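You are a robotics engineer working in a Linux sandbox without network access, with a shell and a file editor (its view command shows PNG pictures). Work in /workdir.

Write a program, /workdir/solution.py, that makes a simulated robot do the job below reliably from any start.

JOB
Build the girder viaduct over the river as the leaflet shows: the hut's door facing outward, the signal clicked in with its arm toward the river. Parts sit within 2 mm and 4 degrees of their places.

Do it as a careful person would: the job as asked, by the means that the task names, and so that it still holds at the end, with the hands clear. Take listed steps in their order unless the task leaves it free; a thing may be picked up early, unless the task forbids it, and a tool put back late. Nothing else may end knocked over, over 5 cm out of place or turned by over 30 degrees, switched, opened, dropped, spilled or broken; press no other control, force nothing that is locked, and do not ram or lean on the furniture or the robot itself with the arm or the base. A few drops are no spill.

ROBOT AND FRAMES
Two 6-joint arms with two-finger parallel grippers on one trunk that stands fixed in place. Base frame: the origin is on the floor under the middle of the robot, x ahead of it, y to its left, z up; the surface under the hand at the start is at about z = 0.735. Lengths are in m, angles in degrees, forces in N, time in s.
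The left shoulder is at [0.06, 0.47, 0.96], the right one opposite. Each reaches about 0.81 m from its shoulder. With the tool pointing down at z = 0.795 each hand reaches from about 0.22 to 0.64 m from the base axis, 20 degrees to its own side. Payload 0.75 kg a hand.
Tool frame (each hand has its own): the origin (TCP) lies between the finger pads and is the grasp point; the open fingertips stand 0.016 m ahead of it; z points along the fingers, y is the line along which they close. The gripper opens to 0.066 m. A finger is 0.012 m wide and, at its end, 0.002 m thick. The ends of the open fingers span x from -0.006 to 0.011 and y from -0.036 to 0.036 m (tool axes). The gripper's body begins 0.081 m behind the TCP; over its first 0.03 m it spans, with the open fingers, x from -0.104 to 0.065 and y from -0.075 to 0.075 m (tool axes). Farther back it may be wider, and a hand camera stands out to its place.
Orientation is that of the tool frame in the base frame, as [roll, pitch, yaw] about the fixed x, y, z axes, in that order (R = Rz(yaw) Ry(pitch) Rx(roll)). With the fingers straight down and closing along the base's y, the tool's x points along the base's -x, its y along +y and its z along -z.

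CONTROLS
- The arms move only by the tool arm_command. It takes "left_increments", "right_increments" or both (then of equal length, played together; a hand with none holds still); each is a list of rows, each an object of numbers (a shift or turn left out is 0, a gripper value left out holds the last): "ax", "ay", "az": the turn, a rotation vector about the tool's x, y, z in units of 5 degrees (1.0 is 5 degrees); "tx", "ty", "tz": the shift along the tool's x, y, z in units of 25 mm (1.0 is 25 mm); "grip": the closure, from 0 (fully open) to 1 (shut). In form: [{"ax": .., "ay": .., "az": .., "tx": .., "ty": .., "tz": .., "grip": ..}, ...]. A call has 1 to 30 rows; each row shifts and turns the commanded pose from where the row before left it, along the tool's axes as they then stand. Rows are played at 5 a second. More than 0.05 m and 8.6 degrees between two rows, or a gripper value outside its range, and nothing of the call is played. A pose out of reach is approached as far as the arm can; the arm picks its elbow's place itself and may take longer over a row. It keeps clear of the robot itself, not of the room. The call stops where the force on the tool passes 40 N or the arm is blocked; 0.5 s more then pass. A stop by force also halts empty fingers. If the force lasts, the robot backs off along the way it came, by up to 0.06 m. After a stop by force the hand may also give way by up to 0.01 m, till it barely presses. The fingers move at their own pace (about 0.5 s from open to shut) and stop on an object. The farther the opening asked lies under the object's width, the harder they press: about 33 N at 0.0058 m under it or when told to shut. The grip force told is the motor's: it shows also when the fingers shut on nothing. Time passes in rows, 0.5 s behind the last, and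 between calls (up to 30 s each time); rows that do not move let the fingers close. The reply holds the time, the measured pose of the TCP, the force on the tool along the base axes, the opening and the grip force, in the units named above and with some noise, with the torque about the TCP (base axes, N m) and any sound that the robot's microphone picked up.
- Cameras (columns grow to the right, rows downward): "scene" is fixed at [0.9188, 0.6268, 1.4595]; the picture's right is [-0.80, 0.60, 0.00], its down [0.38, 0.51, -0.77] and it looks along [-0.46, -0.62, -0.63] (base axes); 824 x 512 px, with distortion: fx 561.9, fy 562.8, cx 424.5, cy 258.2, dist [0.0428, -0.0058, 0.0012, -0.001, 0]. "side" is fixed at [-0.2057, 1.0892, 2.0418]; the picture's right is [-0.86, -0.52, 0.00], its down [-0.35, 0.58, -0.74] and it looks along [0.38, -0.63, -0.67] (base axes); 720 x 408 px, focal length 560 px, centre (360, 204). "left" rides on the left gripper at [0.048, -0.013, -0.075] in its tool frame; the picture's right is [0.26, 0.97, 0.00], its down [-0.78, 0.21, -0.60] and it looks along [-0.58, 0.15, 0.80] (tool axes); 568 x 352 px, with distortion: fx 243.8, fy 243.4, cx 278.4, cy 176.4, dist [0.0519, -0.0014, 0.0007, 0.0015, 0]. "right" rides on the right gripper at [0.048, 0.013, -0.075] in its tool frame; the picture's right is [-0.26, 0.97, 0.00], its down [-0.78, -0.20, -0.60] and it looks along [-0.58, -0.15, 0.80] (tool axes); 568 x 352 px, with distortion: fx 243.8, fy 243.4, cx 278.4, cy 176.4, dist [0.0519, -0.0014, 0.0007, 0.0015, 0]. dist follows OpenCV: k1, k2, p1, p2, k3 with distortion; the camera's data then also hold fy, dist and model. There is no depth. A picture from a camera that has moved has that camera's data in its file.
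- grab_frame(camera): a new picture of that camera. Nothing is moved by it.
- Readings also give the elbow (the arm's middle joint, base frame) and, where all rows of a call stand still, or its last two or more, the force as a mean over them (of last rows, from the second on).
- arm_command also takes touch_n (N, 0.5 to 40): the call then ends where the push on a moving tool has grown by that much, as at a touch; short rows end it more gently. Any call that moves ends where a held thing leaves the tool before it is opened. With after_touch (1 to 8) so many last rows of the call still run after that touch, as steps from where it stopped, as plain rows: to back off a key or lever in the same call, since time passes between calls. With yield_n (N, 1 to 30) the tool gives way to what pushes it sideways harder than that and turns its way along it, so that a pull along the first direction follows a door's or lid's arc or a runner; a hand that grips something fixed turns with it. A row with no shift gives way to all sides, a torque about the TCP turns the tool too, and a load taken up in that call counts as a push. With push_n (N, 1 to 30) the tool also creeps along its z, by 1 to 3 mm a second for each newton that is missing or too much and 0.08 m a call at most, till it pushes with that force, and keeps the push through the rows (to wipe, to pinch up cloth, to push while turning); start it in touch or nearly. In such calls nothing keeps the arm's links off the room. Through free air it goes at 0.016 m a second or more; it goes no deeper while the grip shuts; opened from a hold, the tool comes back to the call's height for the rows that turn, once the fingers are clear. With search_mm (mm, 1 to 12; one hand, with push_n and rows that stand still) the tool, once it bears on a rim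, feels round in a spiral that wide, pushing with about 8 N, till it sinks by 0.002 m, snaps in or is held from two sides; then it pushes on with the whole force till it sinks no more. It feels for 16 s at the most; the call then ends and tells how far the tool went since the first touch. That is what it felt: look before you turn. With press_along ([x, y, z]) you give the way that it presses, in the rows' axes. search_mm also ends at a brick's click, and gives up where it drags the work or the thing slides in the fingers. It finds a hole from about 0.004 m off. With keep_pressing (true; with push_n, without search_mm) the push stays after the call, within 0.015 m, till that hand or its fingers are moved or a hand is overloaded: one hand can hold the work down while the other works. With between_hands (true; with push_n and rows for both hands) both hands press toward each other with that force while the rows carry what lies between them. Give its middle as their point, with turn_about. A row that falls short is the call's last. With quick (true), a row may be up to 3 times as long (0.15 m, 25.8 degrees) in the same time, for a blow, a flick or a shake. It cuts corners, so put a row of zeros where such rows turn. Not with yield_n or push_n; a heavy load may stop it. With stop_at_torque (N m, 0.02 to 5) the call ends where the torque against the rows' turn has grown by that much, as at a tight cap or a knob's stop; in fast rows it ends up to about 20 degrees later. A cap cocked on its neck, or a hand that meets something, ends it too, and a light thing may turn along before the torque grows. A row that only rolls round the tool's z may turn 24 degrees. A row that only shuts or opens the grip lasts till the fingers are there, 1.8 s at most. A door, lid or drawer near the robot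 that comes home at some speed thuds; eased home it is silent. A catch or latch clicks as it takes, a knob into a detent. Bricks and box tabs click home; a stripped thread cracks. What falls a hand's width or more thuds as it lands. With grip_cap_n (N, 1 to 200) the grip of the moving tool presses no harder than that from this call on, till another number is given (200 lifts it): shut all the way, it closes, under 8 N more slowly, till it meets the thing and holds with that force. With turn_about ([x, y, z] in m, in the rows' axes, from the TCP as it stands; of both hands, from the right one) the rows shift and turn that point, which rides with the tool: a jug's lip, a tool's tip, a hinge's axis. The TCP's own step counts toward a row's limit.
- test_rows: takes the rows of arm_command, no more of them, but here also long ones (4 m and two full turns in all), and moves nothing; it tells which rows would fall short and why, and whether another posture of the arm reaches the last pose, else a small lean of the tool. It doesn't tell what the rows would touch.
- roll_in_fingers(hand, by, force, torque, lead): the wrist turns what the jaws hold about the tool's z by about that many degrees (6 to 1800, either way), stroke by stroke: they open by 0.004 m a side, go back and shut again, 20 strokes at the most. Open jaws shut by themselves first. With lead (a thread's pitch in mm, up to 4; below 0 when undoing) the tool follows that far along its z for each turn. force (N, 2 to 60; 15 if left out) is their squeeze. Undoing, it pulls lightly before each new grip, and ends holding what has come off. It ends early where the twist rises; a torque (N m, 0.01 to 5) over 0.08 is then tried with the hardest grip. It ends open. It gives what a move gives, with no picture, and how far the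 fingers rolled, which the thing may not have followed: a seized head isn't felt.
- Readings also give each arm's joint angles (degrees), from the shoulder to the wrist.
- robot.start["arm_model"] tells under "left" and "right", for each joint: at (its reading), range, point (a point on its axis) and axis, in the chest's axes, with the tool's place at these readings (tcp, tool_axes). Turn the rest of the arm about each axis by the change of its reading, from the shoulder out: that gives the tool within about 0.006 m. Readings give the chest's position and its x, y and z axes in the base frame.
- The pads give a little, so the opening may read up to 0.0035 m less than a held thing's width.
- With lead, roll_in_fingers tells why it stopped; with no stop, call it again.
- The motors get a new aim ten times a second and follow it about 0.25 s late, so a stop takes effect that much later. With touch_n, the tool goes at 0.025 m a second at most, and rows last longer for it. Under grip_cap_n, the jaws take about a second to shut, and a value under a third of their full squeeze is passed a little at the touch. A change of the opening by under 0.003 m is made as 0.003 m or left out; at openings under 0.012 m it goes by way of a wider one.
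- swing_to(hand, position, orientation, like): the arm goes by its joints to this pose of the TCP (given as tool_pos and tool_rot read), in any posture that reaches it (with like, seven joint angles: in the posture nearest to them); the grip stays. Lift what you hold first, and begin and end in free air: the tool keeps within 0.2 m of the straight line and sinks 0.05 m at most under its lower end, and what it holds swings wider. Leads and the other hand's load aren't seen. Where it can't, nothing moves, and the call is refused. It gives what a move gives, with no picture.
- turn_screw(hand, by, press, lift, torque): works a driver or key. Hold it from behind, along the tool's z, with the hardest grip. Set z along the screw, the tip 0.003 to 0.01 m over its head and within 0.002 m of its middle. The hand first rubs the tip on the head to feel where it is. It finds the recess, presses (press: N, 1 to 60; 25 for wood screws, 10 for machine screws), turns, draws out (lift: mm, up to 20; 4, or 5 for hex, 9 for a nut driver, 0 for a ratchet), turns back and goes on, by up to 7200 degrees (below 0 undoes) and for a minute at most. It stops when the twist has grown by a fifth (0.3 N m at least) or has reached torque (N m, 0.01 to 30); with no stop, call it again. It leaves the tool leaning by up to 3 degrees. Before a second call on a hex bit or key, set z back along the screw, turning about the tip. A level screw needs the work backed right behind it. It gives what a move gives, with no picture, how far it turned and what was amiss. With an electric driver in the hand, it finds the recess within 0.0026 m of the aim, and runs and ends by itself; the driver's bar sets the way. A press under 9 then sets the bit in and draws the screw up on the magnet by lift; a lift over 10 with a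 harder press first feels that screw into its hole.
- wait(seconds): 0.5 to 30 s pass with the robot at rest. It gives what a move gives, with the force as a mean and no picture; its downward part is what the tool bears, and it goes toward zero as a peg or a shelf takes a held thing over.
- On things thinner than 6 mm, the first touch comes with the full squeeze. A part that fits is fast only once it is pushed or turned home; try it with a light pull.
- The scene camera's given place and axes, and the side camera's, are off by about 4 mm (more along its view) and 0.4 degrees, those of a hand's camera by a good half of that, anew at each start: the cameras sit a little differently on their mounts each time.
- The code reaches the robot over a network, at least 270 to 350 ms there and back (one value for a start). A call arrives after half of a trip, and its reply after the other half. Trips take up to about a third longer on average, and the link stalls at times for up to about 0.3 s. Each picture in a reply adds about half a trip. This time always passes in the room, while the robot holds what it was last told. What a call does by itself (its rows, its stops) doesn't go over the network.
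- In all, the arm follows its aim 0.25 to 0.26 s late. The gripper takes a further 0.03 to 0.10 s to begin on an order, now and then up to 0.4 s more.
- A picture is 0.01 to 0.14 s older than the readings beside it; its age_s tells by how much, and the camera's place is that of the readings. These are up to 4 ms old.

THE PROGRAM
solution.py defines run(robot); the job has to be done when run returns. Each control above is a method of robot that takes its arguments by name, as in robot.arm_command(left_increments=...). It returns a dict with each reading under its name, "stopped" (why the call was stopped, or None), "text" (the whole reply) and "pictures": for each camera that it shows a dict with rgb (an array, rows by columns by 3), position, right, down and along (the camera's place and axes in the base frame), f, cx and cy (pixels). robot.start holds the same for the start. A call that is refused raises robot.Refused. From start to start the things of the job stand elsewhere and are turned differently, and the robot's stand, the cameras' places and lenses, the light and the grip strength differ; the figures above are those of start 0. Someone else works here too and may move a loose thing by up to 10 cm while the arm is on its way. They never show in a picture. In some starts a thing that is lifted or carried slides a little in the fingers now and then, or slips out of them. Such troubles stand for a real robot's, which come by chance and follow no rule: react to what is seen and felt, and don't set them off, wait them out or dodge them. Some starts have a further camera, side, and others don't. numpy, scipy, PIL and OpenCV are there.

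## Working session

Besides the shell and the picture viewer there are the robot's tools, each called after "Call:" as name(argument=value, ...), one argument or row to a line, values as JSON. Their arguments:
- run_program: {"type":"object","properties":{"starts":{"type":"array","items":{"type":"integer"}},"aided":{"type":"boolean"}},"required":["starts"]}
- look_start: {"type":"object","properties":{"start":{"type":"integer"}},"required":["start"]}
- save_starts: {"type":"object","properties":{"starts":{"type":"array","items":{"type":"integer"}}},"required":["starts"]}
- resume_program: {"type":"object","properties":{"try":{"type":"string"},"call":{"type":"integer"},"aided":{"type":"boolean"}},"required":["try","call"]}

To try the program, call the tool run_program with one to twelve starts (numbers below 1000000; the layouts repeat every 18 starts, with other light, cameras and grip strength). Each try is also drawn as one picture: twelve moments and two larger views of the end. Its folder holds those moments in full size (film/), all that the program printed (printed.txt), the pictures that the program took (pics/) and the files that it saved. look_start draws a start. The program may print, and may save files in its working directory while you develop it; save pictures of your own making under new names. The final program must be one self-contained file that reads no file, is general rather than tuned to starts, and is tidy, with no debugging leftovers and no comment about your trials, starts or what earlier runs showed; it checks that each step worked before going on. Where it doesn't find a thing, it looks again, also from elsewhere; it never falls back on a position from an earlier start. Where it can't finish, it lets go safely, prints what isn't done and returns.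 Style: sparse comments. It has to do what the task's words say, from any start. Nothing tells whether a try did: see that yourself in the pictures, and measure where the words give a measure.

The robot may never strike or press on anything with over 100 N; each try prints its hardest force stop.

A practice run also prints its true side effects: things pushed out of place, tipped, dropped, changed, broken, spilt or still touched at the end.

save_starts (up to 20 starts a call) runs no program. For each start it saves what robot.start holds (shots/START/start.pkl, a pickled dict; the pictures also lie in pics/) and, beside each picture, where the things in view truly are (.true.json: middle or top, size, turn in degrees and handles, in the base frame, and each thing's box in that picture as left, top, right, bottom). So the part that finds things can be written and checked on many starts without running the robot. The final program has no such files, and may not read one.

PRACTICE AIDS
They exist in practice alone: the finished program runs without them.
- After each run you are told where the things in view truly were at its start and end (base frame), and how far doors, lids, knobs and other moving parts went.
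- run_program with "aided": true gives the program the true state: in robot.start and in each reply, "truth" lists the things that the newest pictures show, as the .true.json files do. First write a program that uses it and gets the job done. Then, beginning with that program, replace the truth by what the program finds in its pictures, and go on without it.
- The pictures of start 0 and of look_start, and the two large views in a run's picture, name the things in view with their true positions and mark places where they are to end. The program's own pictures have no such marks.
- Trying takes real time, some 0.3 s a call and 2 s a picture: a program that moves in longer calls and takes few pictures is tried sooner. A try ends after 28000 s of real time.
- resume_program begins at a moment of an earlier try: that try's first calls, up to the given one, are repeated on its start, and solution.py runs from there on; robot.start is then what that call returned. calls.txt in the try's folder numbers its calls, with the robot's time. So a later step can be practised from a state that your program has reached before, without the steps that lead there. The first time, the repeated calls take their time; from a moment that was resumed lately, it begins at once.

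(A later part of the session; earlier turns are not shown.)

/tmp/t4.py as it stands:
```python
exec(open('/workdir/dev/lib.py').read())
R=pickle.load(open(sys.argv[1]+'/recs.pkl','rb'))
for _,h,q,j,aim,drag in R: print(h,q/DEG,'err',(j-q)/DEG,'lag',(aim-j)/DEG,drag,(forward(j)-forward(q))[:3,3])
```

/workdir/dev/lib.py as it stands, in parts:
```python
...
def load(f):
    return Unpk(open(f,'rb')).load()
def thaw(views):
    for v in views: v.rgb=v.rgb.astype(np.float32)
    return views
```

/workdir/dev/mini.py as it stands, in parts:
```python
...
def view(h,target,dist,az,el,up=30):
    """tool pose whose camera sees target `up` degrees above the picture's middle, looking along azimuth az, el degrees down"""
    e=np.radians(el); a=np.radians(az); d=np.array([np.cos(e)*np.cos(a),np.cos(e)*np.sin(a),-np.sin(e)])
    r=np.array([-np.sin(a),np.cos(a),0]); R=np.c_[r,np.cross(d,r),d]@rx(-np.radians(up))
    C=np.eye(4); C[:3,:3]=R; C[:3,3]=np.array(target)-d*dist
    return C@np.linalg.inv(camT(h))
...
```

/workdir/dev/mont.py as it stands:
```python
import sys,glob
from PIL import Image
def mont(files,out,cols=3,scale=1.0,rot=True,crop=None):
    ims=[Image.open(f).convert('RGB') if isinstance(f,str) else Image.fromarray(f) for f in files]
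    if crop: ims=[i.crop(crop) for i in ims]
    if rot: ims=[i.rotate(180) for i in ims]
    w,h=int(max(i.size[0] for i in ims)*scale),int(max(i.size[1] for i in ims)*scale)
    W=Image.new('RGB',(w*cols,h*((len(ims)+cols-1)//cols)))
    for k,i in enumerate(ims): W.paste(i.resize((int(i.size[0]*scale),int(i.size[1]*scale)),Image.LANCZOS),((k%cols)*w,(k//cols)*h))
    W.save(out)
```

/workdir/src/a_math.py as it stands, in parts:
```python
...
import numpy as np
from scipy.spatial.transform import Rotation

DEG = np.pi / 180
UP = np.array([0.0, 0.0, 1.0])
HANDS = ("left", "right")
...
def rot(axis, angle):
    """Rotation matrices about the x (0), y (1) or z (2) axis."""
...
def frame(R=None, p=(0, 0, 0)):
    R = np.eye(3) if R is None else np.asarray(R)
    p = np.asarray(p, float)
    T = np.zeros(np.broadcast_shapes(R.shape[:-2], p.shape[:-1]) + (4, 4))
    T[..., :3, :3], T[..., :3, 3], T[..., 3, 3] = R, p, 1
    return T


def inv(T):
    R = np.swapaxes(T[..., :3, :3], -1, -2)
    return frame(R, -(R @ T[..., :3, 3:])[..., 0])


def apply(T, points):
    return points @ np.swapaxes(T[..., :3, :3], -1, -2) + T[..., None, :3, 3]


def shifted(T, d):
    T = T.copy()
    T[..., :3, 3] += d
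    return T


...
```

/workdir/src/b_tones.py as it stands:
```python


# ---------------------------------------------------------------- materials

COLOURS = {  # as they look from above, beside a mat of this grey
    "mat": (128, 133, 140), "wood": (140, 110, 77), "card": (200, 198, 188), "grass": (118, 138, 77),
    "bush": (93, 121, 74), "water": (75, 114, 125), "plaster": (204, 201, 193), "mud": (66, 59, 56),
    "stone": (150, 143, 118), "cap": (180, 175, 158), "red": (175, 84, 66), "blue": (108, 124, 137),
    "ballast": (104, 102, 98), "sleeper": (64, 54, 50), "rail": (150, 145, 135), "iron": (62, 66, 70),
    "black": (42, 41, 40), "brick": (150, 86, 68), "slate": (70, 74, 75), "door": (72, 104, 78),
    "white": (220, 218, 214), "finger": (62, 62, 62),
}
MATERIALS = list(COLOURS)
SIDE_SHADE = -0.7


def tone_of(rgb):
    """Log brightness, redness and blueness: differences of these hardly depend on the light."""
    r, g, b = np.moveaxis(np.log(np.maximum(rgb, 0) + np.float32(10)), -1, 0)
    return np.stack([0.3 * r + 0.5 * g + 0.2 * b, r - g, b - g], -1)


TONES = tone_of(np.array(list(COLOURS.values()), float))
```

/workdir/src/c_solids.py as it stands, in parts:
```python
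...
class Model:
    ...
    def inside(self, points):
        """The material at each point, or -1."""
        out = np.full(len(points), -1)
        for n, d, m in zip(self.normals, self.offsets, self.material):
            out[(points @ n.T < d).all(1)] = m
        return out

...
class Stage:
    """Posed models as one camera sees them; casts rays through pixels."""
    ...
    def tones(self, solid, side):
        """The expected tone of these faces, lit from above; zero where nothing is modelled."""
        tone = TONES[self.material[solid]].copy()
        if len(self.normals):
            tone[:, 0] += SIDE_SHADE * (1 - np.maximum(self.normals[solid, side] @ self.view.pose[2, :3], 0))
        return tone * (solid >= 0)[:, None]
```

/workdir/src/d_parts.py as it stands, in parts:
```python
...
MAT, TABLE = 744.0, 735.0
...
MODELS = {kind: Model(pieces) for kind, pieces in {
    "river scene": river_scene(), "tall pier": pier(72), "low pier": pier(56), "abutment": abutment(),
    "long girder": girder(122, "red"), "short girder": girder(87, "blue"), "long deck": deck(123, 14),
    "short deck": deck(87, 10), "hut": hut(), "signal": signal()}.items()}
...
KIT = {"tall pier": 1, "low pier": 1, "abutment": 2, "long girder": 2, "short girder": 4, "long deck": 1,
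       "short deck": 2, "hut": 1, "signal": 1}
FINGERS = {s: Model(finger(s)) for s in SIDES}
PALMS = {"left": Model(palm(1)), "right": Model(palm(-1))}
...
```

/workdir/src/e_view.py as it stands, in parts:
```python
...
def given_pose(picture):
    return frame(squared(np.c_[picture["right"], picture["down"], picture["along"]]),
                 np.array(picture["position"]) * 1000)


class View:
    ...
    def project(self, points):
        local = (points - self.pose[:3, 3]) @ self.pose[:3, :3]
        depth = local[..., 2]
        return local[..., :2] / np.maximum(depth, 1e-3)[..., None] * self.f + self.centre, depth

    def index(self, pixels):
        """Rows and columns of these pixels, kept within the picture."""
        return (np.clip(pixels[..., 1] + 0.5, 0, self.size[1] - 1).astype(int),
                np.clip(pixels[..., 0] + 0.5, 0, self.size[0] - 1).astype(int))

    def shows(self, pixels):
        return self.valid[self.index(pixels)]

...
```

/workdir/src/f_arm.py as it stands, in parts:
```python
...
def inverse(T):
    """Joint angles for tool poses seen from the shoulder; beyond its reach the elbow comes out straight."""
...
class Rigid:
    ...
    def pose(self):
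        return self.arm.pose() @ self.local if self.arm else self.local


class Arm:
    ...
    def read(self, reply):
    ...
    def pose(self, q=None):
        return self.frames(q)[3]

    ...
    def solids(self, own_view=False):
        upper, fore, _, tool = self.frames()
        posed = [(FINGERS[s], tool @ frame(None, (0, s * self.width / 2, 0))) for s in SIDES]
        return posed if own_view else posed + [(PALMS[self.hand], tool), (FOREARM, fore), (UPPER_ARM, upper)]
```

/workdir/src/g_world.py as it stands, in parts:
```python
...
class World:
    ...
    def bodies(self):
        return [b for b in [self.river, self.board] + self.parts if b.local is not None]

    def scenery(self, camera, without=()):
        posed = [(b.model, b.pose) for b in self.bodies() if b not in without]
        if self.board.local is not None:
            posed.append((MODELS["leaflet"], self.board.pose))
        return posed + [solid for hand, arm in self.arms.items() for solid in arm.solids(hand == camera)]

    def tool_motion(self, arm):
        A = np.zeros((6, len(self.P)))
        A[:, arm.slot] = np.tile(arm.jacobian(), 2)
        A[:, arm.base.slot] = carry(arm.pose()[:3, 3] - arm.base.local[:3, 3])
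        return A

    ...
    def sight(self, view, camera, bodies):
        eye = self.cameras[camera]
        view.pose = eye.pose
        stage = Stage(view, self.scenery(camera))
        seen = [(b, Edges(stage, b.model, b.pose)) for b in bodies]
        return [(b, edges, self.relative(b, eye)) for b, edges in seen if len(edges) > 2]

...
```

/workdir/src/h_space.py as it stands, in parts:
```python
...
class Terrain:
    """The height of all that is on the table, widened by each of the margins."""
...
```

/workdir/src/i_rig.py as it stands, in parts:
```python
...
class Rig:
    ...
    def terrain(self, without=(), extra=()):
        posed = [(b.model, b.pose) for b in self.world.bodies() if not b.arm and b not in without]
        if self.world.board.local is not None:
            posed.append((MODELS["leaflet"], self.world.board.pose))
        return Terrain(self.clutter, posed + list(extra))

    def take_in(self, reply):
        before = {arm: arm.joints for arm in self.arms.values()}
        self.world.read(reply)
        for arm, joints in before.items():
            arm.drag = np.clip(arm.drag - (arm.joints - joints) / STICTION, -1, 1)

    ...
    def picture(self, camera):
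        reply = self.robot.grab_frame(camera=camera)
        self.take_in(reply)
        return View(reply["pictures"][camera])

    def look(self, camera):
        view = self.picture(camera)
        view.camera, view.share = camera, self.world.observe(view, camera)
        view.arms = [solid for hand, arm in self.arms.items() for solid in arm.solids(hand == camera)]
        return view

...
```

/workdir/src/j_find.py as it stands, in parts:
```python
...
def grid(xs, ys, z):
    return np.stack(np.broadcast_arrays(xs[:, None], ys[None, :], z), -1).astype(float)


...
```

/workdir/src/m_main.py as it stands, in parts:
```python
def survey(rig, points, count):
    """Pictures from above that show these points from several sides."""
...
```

Call:
run_program(
  starts=[0,1,3,6,7,11],
)

```text
start 0: the program ran to its end; ended at 164 s after 44 calls; force stops 0; side effects: none; picture: runs/010_start0/film.png
truly, at the start (base frame, m): tall pier middle [0.505, 0.389, 0.748], turned -85.0 degrees; low pier middle [0.608, 0.317, 0.772], turned 1.0 degrees; abutment middle [0.635, -0.29, 0.78], turned 90.0 degrees; abutment middle [0.572, -0.402, 0.78], turned 165.0 degrees; long girder middle [0.445, -0.05, 0.757], turned -90.0 degrees; short girder middle [0.402, 0.051, 0.757], turned -76.0 degrees; short girder middle [0.419, -0.155, 0.757], turned -84.0 degrees; long girder middle [0.493, -0.05, 0.757], turned -90.0 degrees; short girder middle [0.502, 0.238, 0.757], turned 71.0 degrees; short girder middle [0.721, -0.335, 0.757], turned -67.0 degrees; long track deck middle [0.442, 0.243, 0.75], turned -90.0 degrees; short track deck middle [0.472, -0.328, 0.75], turned -90.0 degrees; short track deck middle [0.444, -0.412, 0.75], turned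 -179.0 degrees; brick hut middle [0.726, 0.212, 0.765], turned -17.0 degrees; semaphore signal middle [0.54, 0.198, 0.798], turned -90.0 degrees; river scene middle [0.605, -0.05, 0.766], turned -90.0 degrees
truly, at the end (base frame, m): tall pier middle [0.505, 0.389, 0.748], turned -85.0 degrees; low pier middle [0.608, 0.317, 0.772], turned 1.0 degrees; abutment middle [0.635, -0.29, 0.78], turned 90.0 degrees; abutment middle [0.572, -0.402, 0.78], turned 165.0 degrees; long girder middle [0.445, -0.05, 0.757], turned -90.0 degrees; short girder middle [0.402, 0.051, 0.757], turned -76.0 degrees; short girder middle [0.419, -0.155, 0.757], turned -84.0 degrees; long girder middle [0.493, -0.05, 0.757], turned -90.0 degrees; short girder middle [0.502, 0.238, 0.757], turned 71.0 degrees; short girder middle [0.721, -0.335, 0.757], turned -67.0 degrees; long track deck middle [0.442, 0.243, 0.75], turned -90.0 degrees; short track deck middle [0.472, -0.328, 0.75], turned -90.0 degrees; short track deck middle [0.444, -0.412, 0.75], turned -179.0 degrees; brick hut middle [0.726, 0.212, 0.765], turned -17.0 degrees; semaphore signal middle [0.54, 0.198, 0.798], turned -90.0 degrees; green club t-shirt middle [0.533, -0.58, 0.765], its own corners (two of the hem, then the upper outer ends) [[0.456, -0.559, 0.737], [0.522, -0.609, 0.74], [0.521, -0.666, 0.736], [0.478, -0.491, 0.736]], the middle of its top edge [0.632, -0.605, 0.744], 18% lying open

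start 1: the program ran to its end; ended at 136 s after 40 calls; force stops 0; side effects: none; picture: runs/010_start1/film.png
truly, at the start (base frame, m): tall pier middle [0.574, 0.295, 0.78], turned -69.0 degrees; low pier middle [0.386, 0.418, 0.748], turned -87.0 degrees; abutment middle [0.535, -0.24, 0.78], turned 90.0 degrees; abutment middle [0.406, -0.392, 0.778], turned -146.0 degrees; long girder middle [0.345, 0.0, 0.757], turned -90.0 degrees; short girder middle [0.345, 0.14, 0.757], turned -90.0 degrees; short girder middle [0.309, -0.134, 0.757], turned -76.0 degrees; long girder middle [0.393, 0.0, 0.757], turned -90.0 degrees; short girder middle [0.393, 0.14, 0.757], turned -90.0 degrees; short girder middle [0.629, -0.254, 0.757], turned -29.0 degrees; long track deck middle [0.355, 0.28, 0.75], turned -90.0 degrees; short track deck middle [0.339, -0.366, 0.75], turned 92.0 degrees; short track deck middle [0.459, -0.245, 0.75], turned 101.0 degrees; brick hut middle [0.488, 0.223, 0.765], turned -18.0 degrees; semaphore signal middle [0.44, 0.248, 0.798], turned -90.0 degrees; river scene middle [0.505, 0.0, 0.766], turned -90.0 degrees
truly, at the end (base frame, m): tall pier middle [0.574, 0.295, 0.78], turned -69.0 degrees; low pier middle [0.386, 0.418, 0.748], turned -87.0 degrees; abutment middle [0.535, -0.24, 0.78], turned 90.0 degrees; abutment middle [0.406, -0.392, 0.778], turned -146.0 degrees; long girder middle [0.345, 0.0, 0.757], turned -90.0 degrees; short girder middle [0.345, 0.14, 0.757], turned -90.0 degrees; short girder middle [0.309, -0.134, 0.757], turned -76.0 degrees; long girder middle [0.393, 0.0, 0.757], turned -90.0 degrees; short girder middle [0.393, 0.14, 0.757], turned -90.0 degrees; short girder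 middle [0.629, -0.254, 0.757], turned -29.0 degrees; long track deck middle [0.355, 0.28, 0.75], turned -90.0 degrees; short track deck middle [0.339, -0.366, 0.75], turned 92.0 degrees; short track deck middle [0.459, -0.245, 0.75], turned 101.0 degrees; brick hut middle [0.488, 0.223, 0.765], turned -18.0 degrees; semaphore signal middle [0.44, 0.248, 0.798], turned -90.0 degrees; green club t-shirt middle [0.433, -0.53, 0.765], its own corners (two of the hem, then the upper outer ends) [[0.356, -0.509, 0.737], [0.422, -0.559, 0.74], [0.421, -0.616, 0.736], [0.378, -0.441, 0.736]], the middle of its top edge [0.532, -0.555, 0.744], 18% lying open

start 3: the program ran to its end; ended at 129 s after 38 calls; force stops 0; side effects: none; picture: runs/010_start3/film.png
truly, at the start (base frame, m): tall pier middle [0.329, 0.278, 0.78], turned 91.0 degrees; low pier middle [0.57, 0.278, 0.772], turned -45.0 degrees; abutment middle [0.629, -0.258, 0.78], turned -151.0 degrees; abutment middle [0.533, -0.299, 0.78], turned -111.0 degrees; long girder middle [0.345, 0.05, 0.757], turned -90.0 degrees; short girder middle [0.308, 0.187, 0.757], turned -116.0 degrees; short girder middle [0.345, -0.09, 0.757], turned -90.0 degrees; long girder middle [0.596, 0.174, 0.757], turned 90.0 degrees; short girder middle [0.363, 0.315, 0.757], turned -176.0 degrees; short girder middle [0.393, -0.09, 0.757], turned -90.0 degrees; long track deck middle [0.438, 0.466, 0.746], turned 161.0 degrees; short track deck middle [0.39, -0.211, 0.75], turned -153.0 degrees; short track deck middle [0.361, -0.321, 0.75], turned 14.0 degrees; brick hut middle [0.304, 0.109, 0.765], turned 0.0 degrees; semaphore signal middle [0.44, 0.298, 0.798], turned -90.0 degrees; river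 scene middle [0.505, 0.05, 0.766], turned -90.0 degrees
truly, at the end (base frame, m): tall pier middle [0.329, 0.278, 0.78], turned 91.0 degrees; low pier middle [0.57, 0.278, 0.772], turned -45.0 degrees; abutment middle [0.629, -0.258, 0.78], turned -151.0 degrees; abutment middle [0.533, -0.299, 0.78], turned -111.0 degrees; long girder middle [0.345, 0.05, 0.757], turned -90.0 degrees; short girder middle [0.308, 0.187, 0.757], turned -116.0 degrees; short girder middle [0.345, -0.09, 0.757], turned -90.0 degrees; long girder middle [0.596, 0.174, 0.757], turned 90.0 degrees; short girder middle [0.363, 0.315, 0.757], turned -176.0 degrees; short girder middle [0.393, -0.09, 0.757], turned -90.0 degrees; long track deck middle [0.438, 0.466, 0.746], turned 161.0 degrees; short track deck middle [0.39, -0.211, 0.75], turned -153.0 degrees; short track deck middle [0.361, -0.321, 0.75], turned 14.0 degrees; brick hut middle [0.304, 0.109, 0.765], turned 0.0 degrees; semaphore signal middle [0.44, 0.298, 0.798], turned -90.0 degrees; green club t-shirt middle [0.433, -0.48, 0.765], its own corners (two of the hem, then the upper outer ends) [[0.356, -0.459, 0.737], [0.422, -0.509, 0.74], [0.421, -0.566, 0.736], [0.378, -0.391, 0.736]], the middle of its top edge [0.532, -0.505, 0.744], 18% lying open

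start 6: the program ran to its end; ended at 120 s after 38 calls; force stops 0; side effects: none; picture: runs/010_start6/film.png
truly, at the start (base frame, m): tall pier middle [0.504, 0.418, 0.78], turned 147.0 degrees; low pier middle [0.523, 0.516, 0.748], turned 101.0 degrees; abutment middle [0.554, -0.137, 0.78], turned -45.0 degrees; abutment middle [0.539, -0.295, 0.777], turned -165.0 degrees; long girder middle [0.345, 0.1, 0.757], turned -90.0 degrees; short girder middle [0.311, 0.238, 0.757], turned -107.0 degrees; short girder middle [0.345, -0.04, 0.757], turned -90.0 degrees; long girder middle [0.393, 0.1, 0.757], turned -90.0 degrees; short girder middle [0.392, 0.335, 0.757], turned -93.0 degrees; short girder middle [0.393, -0.04, 0.757], turned -90.0 degrees; long track deck middle [0.375, 0.473, 0.75], turned -79.0 degrees; short track deck middle [0.328, -0.16, 0.75], turned -124.0 degrees; short track deck middle [0.435, -0.175, 0.75], turned -90.0 degrees; brick hut middle [0.448, 0.457, 0.765], turned 92.0 degrees; semaphore signal middle [0.44, 0.348, 0.798], turned -90.0 degrees; river scene middle [0.505, 0.1, 0.766], turned -90.0 degrees
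truly, at the end (base frame, m): tall pier middle [0.504, 0.418, 0.78], turned 147.0 degrees; low pier middle [0.523, 0.516, 0.748], turned 101.0 degrees; abutment middle [0.554, -0.137, 0.78], turned -45.0 degrees; abutment middle [0.539, -0.295, 0.777], turned -165.0 degrees; long girder middle [0.345, 0.1, 0.757], turned -90.0 degrees; short girder middle [0.311, 0.238, 0.757], turned -107.0 degrees; short girder middle [0.345, -0.04, 0.757], turned -90.0 degrees; long girder middle [0.393, 0.1, 0.757], turned -90.0 degrees; short girder middle [0.392, 0.335, 0.757], turned -93.0 degrees; short girder middle [0.393, -0.04, 0.757], turned -90.0 degrees; long track deck middle [0.375, 0.473, 0.75], turned -79.0 degrees; short track deck middle [0.328, -0.16, 0.75], turned -124.0 degrees; short track deck middle [0.435, -0.175, 0.75], turned -90.0 degrees; brick hut middle [0.448, 0.457, 0.765], turned 92.0 degrees; semaphore signal middle [0.44, 0.348, 0.798], turned -90.0 degrees; green club t-shirt middle [0.433, -0.43, 0.765], its own corners (two of the hem, then the upper outer ends) [[0.356, -0.409, 0.737], [0.422, -0.459, 0.74], [0.421, -0.516, 0.736], [0.378, -0.341, 0.736]], the middle of its top edge [0.532, -0.455, 0.744], 18% lying open

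start 7: the program ran to its end; ended at 139 s after 39 calls; force stops 0; side effects: none; picture: runs/010_start7/film.png
truly, at the start (base frame, m): tall pier middle [0.591, 0.372, 0.78], turned 89.0 degrees; low pier middle [0.499, 0.374, 0.772], turned -51.0 degrees; abutment middle [0.535, -0.24, 0.78], turned 90.0 degrees; abutment middle [0.613, -0.44, 0.754], turned 102.0 degrees; long girder middle [0.345, 0.0, 0.757], turned -90.0 degrees; short girder middle [0.345, 0.14, 0.757], turned -90.0 degrees; short girder middle [0.308, -0.127, 0.757], turned -107.0 degrees; long girder middle [0.305, 0.09, 0.757], turned -76.0 degrees; short girder middle [0.393, 0.14, 0.757], turned -90.0 degrees; short girder middle [0.43, -0.225, 0.757], turned 32.0 degrees; long track deck middle [0.332, 0.311, 0.75], turned 107.0 degrees; short track deck middle [0.327, -0.345, 0.75], turned 112.0 degrees; short track deck middle [0.436, -0.355, 0.75], turned -144.0 degrees; brick hut middle [0.438, 0.353, 0.765], turned 79.0 degrees; semaphore signal middle [0.44, 0.248, 0.798], turned -90.0 degrees; river scene middle [0.505, 0.0, 0.766], turned -90.0 degrees
truly, at the end (base frame, m): tall pier middle [0.591, 0.372, 0.78], turned 89.0 degrees; low pier middle [0.499, 0.374, 0.772], turned -51.0 degrees; abutment middle [0.535, -0.24, 0.78], turned 90.0 degrees; abutment middle [0.613, -0.44, 0.754], turned 102.0 degrees; long girder middle [0.345, 0.0, 0.757], turned -90.0 degrees; short girder middle [0.345, 0.14, 0.757], turned -90.0 degrees; short girder middle [0.308, -0.127, 0.757], turned -107.0 degrees; long girder middle [0.305, 0.09, 0.757], turned -76.0 degrees; short girder middle [0.393, 0.14, 0.757], turned -90.0 degrees; short girder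 middle [0.43, -0.225, 0.757], turned 32.0 degrees; long track deck middle [0.332, 0.311, 0.75], turned 107.0 degrees; short track deck middle [0.327, -0.345, 0.75], turned 112.0 degrees; short track deck middle [0.436, -0.355, 0.75], turned -144.0 degrees; brick hut middle [0.438, 0.353, 0.765], turned 79.0 degrees; semaphore signal middle [0.44, 0.248, 0.798], turned -90.0 degrees; green club t-shirt middle [0.433, -0.53, 0.765], its own corners (two of the hem, then the upper outer ends) [[0.356, -0.509, 0.737], [0.422, -0.559, 0.74], [0.421, -0.616, 0.736], [0.378, -0.441, 0.736]], the middle of its top edge [0.532, -0.555, 0.744], 18% lying open

start 11: the program ran to its end; ended at 162 s after 43 calls; force stops 0; side effects: none; picture: runs/010_start11/film.png
truly, at the start (base frame, m): tall pier middle [0.535, 0.461, 0.78], turned 166.0 degrees; low pier middle [0.676, 0.528, 0.772], turned 149.0 degrees; abutment middle [0.717, -0.166, 0.78], turned 14.0 degrees; abutment middle [0.634, -0.093, 0.78], turned 97.0 degrees; long girder middle [0.445, 0.15, 0.757], turned -90.0 degrees; short girder middle [0.445, 0.29, 0.757], turned -90.0 degrees; short girder middle [0.41, 0.047, 0.757], turned -108.0 degrees; long girder middle [0.493, 0.15, 0.757], turned -90.0 degrees; short girder middle [0.41, 0.511, 0.757], turned -96.0 degrees; short girder middle [0.508, -0.048, 0.757], turned 73.0 degrees; long track deck middle [0.455, 0.43, 0.75], turned -90.0 degrees; short track deck middle [0.45, -0.125, 0.75], turned -90.0 degrees; short track deck middle [0.529, -0.212, 0.75], turned -84.0 degrees; brick hut middle [0.518, 0.573, 0.751], turned -80.0 degrees; semaphore signal middle [0.54, 0.398, 0.798], turned -90.0 degrees; river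 scene middle [0.605, 0.15, 0.766], turned -90.0 degrees
truly, at the end (base frame, m): tall pier middle [0.535, 0.461, 0.78], turned 166.0 degrees; low pier middle [0.676, 0.528, 0.772], turned 149.0 degrees; abutment middle [0.717, -0.166, 0.78], turned 14.0 degrees; abutment middle [0.634, -0.093, 0.78], turned 97.0 degrees; long girder middle [0.445, 0.15, 0.757], turned -90.0 degrees; short girder middle [0.445, 0.29, 0.757], turned -90.0 degrees; short girder middle [0.41, 0.047, 0.757], turned -108.0 degrees; long girder middle [0.493, 0.15, 0.757], turned -90.0 degrees; short girder middle [0.41, 0.511, 0.757], turned -96.0 degrees; short girder middle [0.508, -0.048, 0.757], turned 73.0 degrees; long track deck middle [0.455, 0.43, 0.75], turned -90.0 degrees; short track deck middle [0.45, -0.125, 0.75], turned -90.0 degrees; short track deck middle [0.529, -0.212, 0.75], turned -84.0 degrees; brick hut middle [0.518, 0.573, 0.751], turned -80.0 degrees; semaphore signal middle [0.54, 0.398, 0.798], turned -90.0 degrees; green club t-shirt middle [0.533, -0.38, 0.765], its own corners (two of the hem, then the upper outer ends) [[0.456, -0.359, 0.737], [0.522, -0.409, 0.74], [0.521, -0.466, 0.736], [0.478, -0.291, 0.736]], the middle of its top edge [0.632, -0.405, 0.744], 18% lying open
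```

```bash
cd /workdir; cat > /tmp/m.py <<'E'
exec(open('/workdir/dev/lib.py').read())
w,V=load(D+'runs/010_start0/survey.pkl'); thaw(V)
mont([v.rgb.clip(0,255).astype(np.uint8) for v in V[:14]],'/tmp/a.png',cols=4,scale=.85)
print([round(v.share or 0,2) for v in V])
E
python /tmp/m.py; tail -qn1 runs/010*/log.txt; python /tmp/t4.py runs/010_start3 | cut -d'e' -f2- | cut -c40-; du -sh runs; df -h /workdir | tail -1
```

```text
[np.float64(0.71), np.float64(0.7), np.float64(0.73), np.float64(0.74), np.float64(0.7), np.float64(0.7), np.float64(0.74), np.float64(0.74), np.float64(0.7), np.float64(0.71), np.float64(0.77), np.float64(0.75), np.float64(0.76), np.float64(0.72), np.float64(0.73)]
  44   164   83 end
  40   136   71 end
  43   162   85 end
  38   129   73 end
  38   120   68 end
  39   138   76 end
] lag [ 0.39 -0.69 -0.18 -0.59  0.11  0.44] [-1. -1.  1.  1. -1. -1.] [-0.77  0.2  -0.61]
7.11 -142.11] err [ 0.06  0.52  0.05 -0.19  0.25 -0.07] lag [ 0.09 -0.17  0.25  0.49  0.05 -0.23] [ 1.  1.  1.  1.  1. -1.] [-1.12  0.17 -4.4 ]
4.77 -163.55] err [ 0.1   0.47 -1.09 -0.57  0.6   0.12] lag [ 0.05 -0.12  0.79  0.27 -0.9  -0.42] [ 1.  1. -1. -1. -1. -1.] [ 0.99 -1.15  1.36]
 -2.74] err [ 0.02  0.28  0.14 -0.4  -0.23  0.68] lag [ 0.13 -1.33  0.16  0.1   0.53 -0.38] [ 1. -1.  1. -1.  1.  1.] [ 0.73 -0.91 -2.18]
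 57.59] err [ 0.   -0.07  0.25  0.69 -0.26 -0.05] lag [-0.15 -0.98 -0.55 -0.39 -0.04  0.35] [-1. -1. -1.  1. -1.  1.] [-0.44  2.3  -1.43]
 24.53] err [-0.09 -0.6   0.17 -0.52 -0.05 -0.13] lag [ 0.24 -0.45  0.13  0.22  0.35 -0.17] [ 1. -1.  1. -1.  1. -1.] [ 0.29 -1.93  2.71]
  8.21] err [ 0.   -0.22  0.36  0.42  0.14 -0.1 ] lag [-0.15 -0.83 -0.66 -0.12 -0.44 -0.2 ] [-1. -1. -1.  1. -1. -1.] [-2.08  2.   -0.49]
105.07] err [ 0.2   0.51  0.01  0.47 -0.22  0.23] lag [-0.35 -0.16 -0.31 -0.17 -0.08  0.07] [-1.  1. -1.  1. -1.  1.] [ 2.26 -0.04 -3.37]
141.72] err [-0.01 -0.31  1.23 -0.06 -0.83 -0.26] lag [ 0.16  0.66 -1.53 -0.24  0.53  0.56] [ 1.  1. -1. -1. -1.  1.] [-1.49  0.52 -3.68]
[ 1.16 -1.13  0.53 -1.43  0.1   0.48] lag [-1.01  0.08 -0.23  1.13  0.2  -0.78] [ 1. -1.  1. -1.  1. -1.] [-5.07  1.1   2.29]
] lag [ 0.32 -0.23  0.64  0.93 -0.28 -0.78] [ 1.  1.  1.  1. -1.  1.] [ 2.95 -1.22 -3.21]
] lag [-0.65 -0.74  0.77 -0.42 -0.04  0.12] [-1.  1.  1. -1.  1. -1.] [ 2.    1.07 -2.37]
] lag [ 0.5  -0.15 -0.25  0.15 -0.12 -0.47] [ 1.  1. -1. -1. -1. -1.] [ 1.77 -3.62 -3.62]
] lag [-0.29 -0.96  0.41 -0.12 -0.4  -0.61] [-1. -1.  1.  1. -1. -1.] [0.09 2.45 1.57]
] lag [ 0.1   0.45 -1.12  0.85 -0.   -0.  ] [ 1.  1. -1.  1. -1. -1.] [-1.45 -2.34 -4.62]
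] lag [ 0.22 -1.1   0.65 -0.01 -0.23 -0.06] [ 1. -1.  1. -1. -1.  1.] [0.92 2.13 1.96]
] lag [ 0.31 -1.09 -0.33 -0.75  0.06  0.98] [-1. -1. -1.  1.  1.  1.] [-0.67  1.2  -0.71]
563M	runs
/dev/vda        252G  2.1G   80G   3% /
```

View /tmp/a.png

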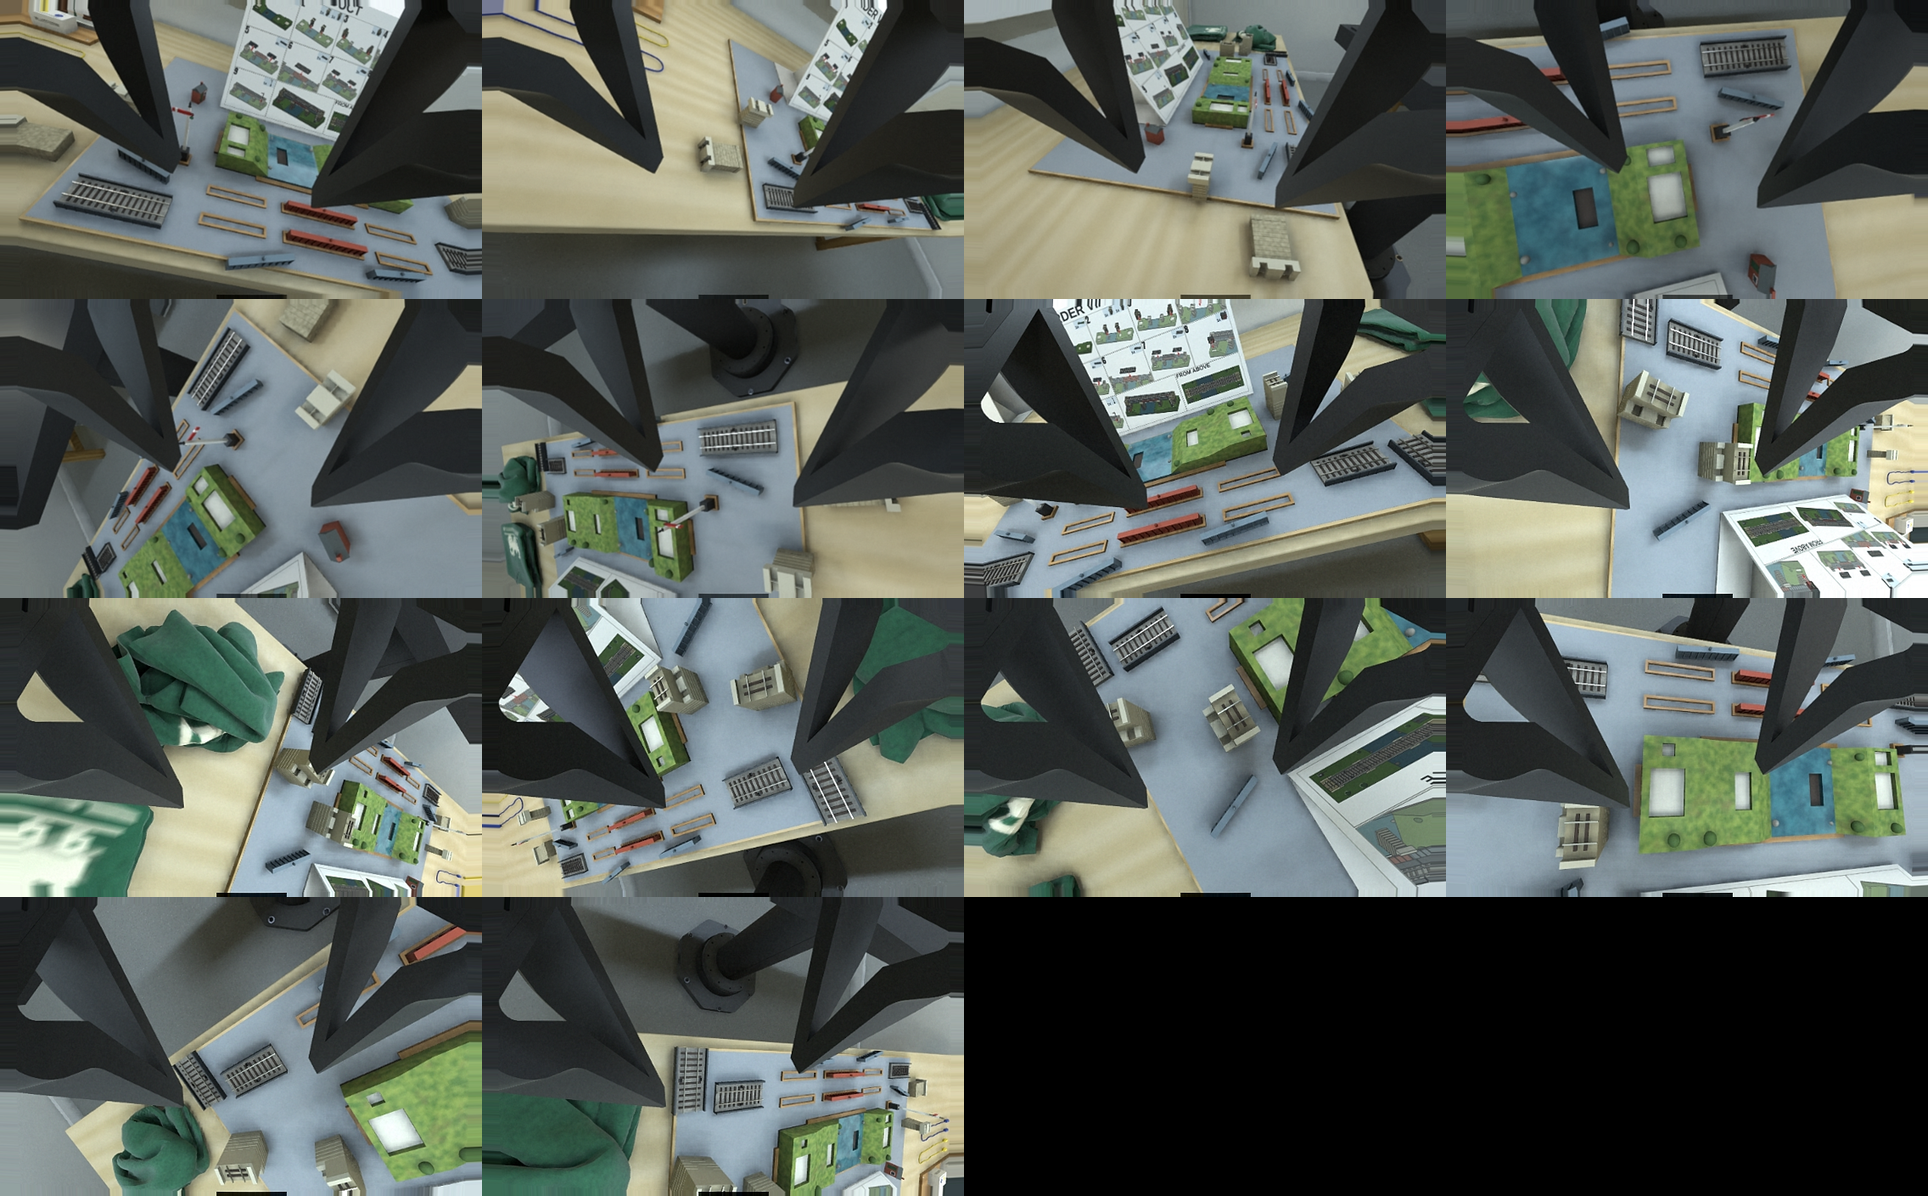

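```bash
cd /workdir; python - <<'E'
p='src/a_math.py'; s=open(p).read()
s=s.replace("from scipy.spatial.transform import Rotation","from scipy.optimize import linprog\nfrom scipy.spatial import ConvexHull\nfrom scipy.spatial.transform import Rotation")
open(p,'w').write(s)
p='src/d_parts.py'; s=open(p).read()
s=s.replace('''FINGERS = {''','''TWINS = {kind: frame(rot(2, [0] if kind in ("abutment", "hut", "signal") else [0, np.pi])) for kind in KIT}
FINGERS = {''')
s+='''

def filling(model):
    points = np.random.default_rng(0).uniform(model.low, model.high, (6000, 3))
    return points[model.inside(points) >= 0]


def resting_poses(kind):
    """The ways in which a part can lie, upright first, each with its centre over the origin and its angle of tipping."""
    centre = FILLING[kind].mean(0)
    corners = MODELS[kind].solids[MODELS[kind].material != MATERIALS.index("black") if "deck" in kind else ...].reshape(-1, 3)
    rests, downs = [], []
    for down in sorted(ConvexHull(corners).equations[:, :3], key=lambda n: n[2]):
        R = Rotation.align_vectors([-UP], [down])[0].as_matrix()
        points = (corners - centre) @ R.T
        height = -points[:, 2].min()
        sole = ConvexHull(points[points[:, 2] < 0.05 - height, :2], qhull_options="QJ")
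        tipping = np.arctan2(-sole.equations[:, 2].max(), height)
        if tipping > 3 * DEG and all(down @ known < 0.99 for known in downs):
            downs += list(TWINS[kind][:, :3, :3] @ down)
            rests.append((frame(R, height * UP - R @ centre), tipping))
    return rests


FILLING = {kind: filling(MODELS[kind]) for kind in KIT}
RESTS = {kind: resting_poses(kind) for kind in KIT}
'''
open(p,'w').write(s)
E
cat >> src/j_find.py <<'E'


# ---------------------------------------------------------------- finding the parts

def likeness(tone, wanted, darker, lighter, slack):
    d = tone - wanted
    shade = np.maximum(np.maximum(d[..., 0] - lighter, -darker - d[..., 0]), 0)
    return np.exp(-0.5 * ((shade / 0.08) ** 2 + (d[..., 1] ** 2 + 0.6 * d[..., 2] ** 2) / slack ** 2))


class Clues:
    """Where a picture differs from what is known to be there, at half its size."""

    def __init__(self, world, view):
        self.view = view
        self.scenery = world.still_life() + view.arms
        stage = Stage(view, self.scenery)
        pixels = grid(np.arange(0.5, view.size[1], 2), np.arange(0.5, view.size[0], 2), 0)[..., 1::-1]
        shape = pixels.shape[:2]
        depth, solid, side = stage.cast(pixels.reshape(-1, 2))
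        material, expected = stage.material[solid].reshape(shape), stage.tones(solid, side).reshape(shape + (3,))
        tone = tone_of(cv2.resize(cv2.GaussianBlur(view.rgb, (0, 0), 0.7), shape[::-1], interpolation=cv2.INTER_AREA))
        rays = view.rays(pixels.reshape(-1, 2)) @ view.pose[:3, :3].T
        reach = (view.pose[2, 3] - TABLE) / np.maximum(-rays[:, 2], 1e-3)
        spot = apply(inv(world.board.pose), view.pose[:3, 3] + reach[:, None] * rays).reshape(shape + (3,))
        shown = view.shows(pixels)
        mat = (material == MATERIALS.index("mat")) & shown
        table = (material < 0) & shown
        self.usable = mat.sum() > 500
        if not self.usable:
            return
        near = table & (np.abs(spot[..., 0]) < 520) & (spot[..., 1] > -215) & (spot[..., 1] < 330)
        cast = np.median(tone[mat], 0) - TONES[MATERIALS.index("mat")]
        tone -= cast
        wooden = near & (tone[..., 1] > 0) & (tone[..., 2] < -0.05)
        expected[table] = np.median(tone[wooden], 0) if wooden.sum() > 50 else TONES[MATERIALS.index("table")]
        ground = (mat | table) * likeness(tone, expected, 0.6, 0.5, 0.04) + 1e-3
        light = cv2.GaussianBlur(ground * (tone - expected)[..., 0], (0, 0), 12) / cv2.GaussianBlur(ground, (0, 0), 12)
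        tone[..., 0] -= np.clip(light, -0.6, 0.5)
        self.tone = tone
        plain = np.where(mat, 0.028, 0.05)
        self.known = np.where(mat | table, likeness(tone, expected, 0.22, 0.25, plain), likeness(tone, expected, 0.4, 0.4, 0.1))
        self.known[table & (view.rgb[view.index(pixels)].max(-1) > 240)] = 1
        blind = np.isin(material, [MATERIALS.index(name) for name in ("card", "finger")]) | ~shown
        self.blind = cv2.dilate(np.uint8(blind), np.ones((3, 3), np.uint8)) > 0
        self.depth = cv2.erode(np.float32(depth.reshape(shape)), np.ones((3, 3), np.uint8))
        self.maps = {}

    def evidence(self, kind):
        """From -1 to 1: whether each pixel shows a part of this kind rather than what is known."""
        if kind not in self.maps:
            like = np.max([likeness(self.tone, TONES[m], 0.95, 0.3, 0.045 + 0.2 * np.linalg.norm(TONES[m, 1:]))
                           for m in np.unique(MODELS[kind].skin_material)], 0)
            self.maps[kind] = np.float32((1 - self.known) * (1.2 * np.sqrt(like) - 0.2) - 0.8 * self.known)
        return self.maps[kind]

    def sample(self, picture, points):
        """This map's value at each point, and the weight of the look: zero where the point is hidden."""
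        pixel, depth = self.view.project(points)
        rows, cols = (k // 2 for k in self.view.index(pixel))
        weight = (depth > 20) * (depth < self.depth[rows, cols] + 8) * ~self.blind[rows, cols]
        return picture[rows, cols], weight * np.minimum(self.view.f / np.maximum(depth, 1), 1) ** 2
E
python - <<'E'
p='/workdir/src/b_tones.py'; s=open(p).read()
s=s.replace('"finger": (62, 62, 62),','"finger": (62, 62, 62), "table": (196, 176, 132),')
open(p,'w').write(s)
p='/workdir/src/g_world.py'; s=open(p).read()
old=s[s.index("    def scenery("):s.index("    def tool_motion(")]
s=s.replace(old,'''    def still_life(self, without=()):
        posed = [(b.model, b.pose) for b in self.bodies() if not b.arm and b not in without]
        return posed + ([] if self.board.local is None else [(MODELS["leaflet"], self.board.pose)])

    def moving(self, camera):
        posed = [(b.model, b.pose) for b in self.parts if b.arm]
        return posed + [solid for hand, arm in self.arms.items() for solid in arm.solids(hand == camera)]

''').replace("Stage(view, self.scenery(camera))","Stage(view, self.still_life() + self.moving(camera))")
open(p,'w').write(s)
p='/workdir/src/i_rig.py'; s=open(p).read()
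old=s[s.index("        posed = [(b.model, b.pose) for b in self.world.bodies()"):s.index("    def take_in(")]
s=s.replace(old,"        return Terrain(self.clutter, self.world.still_life(without) + list(extra))\n\n")
s=s.replace("[solid for hand, arm in self.arms.items() for solid in arm.solids(hand == camera)]","self.world.moving(camera)")
open(p,'w').write(s)
E
cat >> dev/lib.py <<'E'
def survey_of(d):
    w,V=load(d+'/survey.pkl'); thaw(V)
    st,tape=pickle.load(open(d+'/tape.pkl','rb')); P=[r['pictures'][k['camera']] for n,k,r in tape if n=='grab_frame']
    for v,p in zip(V,P):
        old=v.pose
        if v.camera in HANDS:
            a=w.arms[v.camera]; q=inverse(shifted(given_pose(p)@inv(a.mount),-a.shoulder)); v.pose=a.pose(q)@a.camera.local
            v.arms=[(m,v.pose@inv(old)@T) for m,T in v.arms]
    return w,V
E
cat > /tmp/m.py <<'E'
exec(open('/workdir/dev/lib.py').read())
for k in KIT: print(k,[(np.round(T[2,:3],2).tolist(),round(a/DEG)) for T,a in RESTS[k]])
ims=[]
for s,ks in ((0,(0,2,7,8)),(7,(1,5,9,14)),(11,(0,3,10,12))):
    w,V=survey_of(D+f'runs/010_start{s}')
    for k in ks:
        t=time.time(); c=Clues(w,V[k]); v=V[k]
        e=np.stack([c.evidence(x) for x in ('tall pier','long deck','short girder')],-1); im=((e+.8)/1.8*255).clip(0,255); im[c.blind]=(60,0,60)
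        ims+=[cv2.resize(v.rgb.clip(0,255).astype(np.uint8),(480,297),interpolation=cv2.INTER_AREA),cv2.resize(im.astype(np.uint8),(480,297))]
print(time.time()-t)
mont(ims,'/tmp/a.png',cols=4)
E
python /tmp/m.py
```

```text
tall pier [([0.0, 0.0, 1.0], 17), ([0.0, 1.0, 0.05], 27), ([-1.0, 0.0, 0.05], 63), ([-0.0, 0.0, -1.0], 21)]
low pier [([0.0, 0.0, 1.0], 21), ([-0.0, -1.0, 0.07], 27), ([-1.0, 0.0, 0.07], 54), ([-0.0, 0.0, -1.0], 27)]
abutment [([0.0, 0.0, 1.0], 30), ([1.0, 0.0, 0.0], 56), ([0.0, 1.0, 0.0], 34), ([-0.0, -1.0, 0.0], 34), ([-1.0, 0.0, 0.0], 37), ([-0.0, 0.0, -1.0], 11)]
long girder [([0.0, 0.0, 1.0], 22), ([1.0, 0.0, 0.0], 4), ([0.0, 1.0, 0.0], 68), ([-0.1, 0.0, -0.99], 4)]
short girder [([0.0, 0.0, 1.0], 22), ([1.0, 0.0, 0.0], 5), ([0.0, 1.0, 0.0], 68), ([-0.14, 0.0, -0.99], 5)]
long deck [([0.0, 0.0, 1.0], 80), ([1.0, 0.0, 0.0], 3), ([-0.0, -1.0, 0.0], 10), ([-0.0, 0.0, -1.0], 69)]
short deck [([0.0, 0.0, 1.0], 80), ([1.0, 0.0, 0.0], 5), ([-0.0, -1.0, 0.0], 10), ([-0.0, 0.0, -1.0], 69)]
hut [([0.0, 0.0, 1.0], 29), ([-1.0, 0.0, 0.03], 34), ([1.0, 0.0, 0.03], 33), ([-0.0, -1.0, 0.03], 51), ([0.0, 1.0, 0.03], 24)]
signal [([0.0, 0.0, 1.0], 12), ([0.99, 0.0, 0.15], 21), ([-1.0, 0.0, 0.0], 41), ([0.0, 1.0, -0.04], 49), ([-0.0, -1.0, -0.06], 43)]
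0.05640840530395508
```

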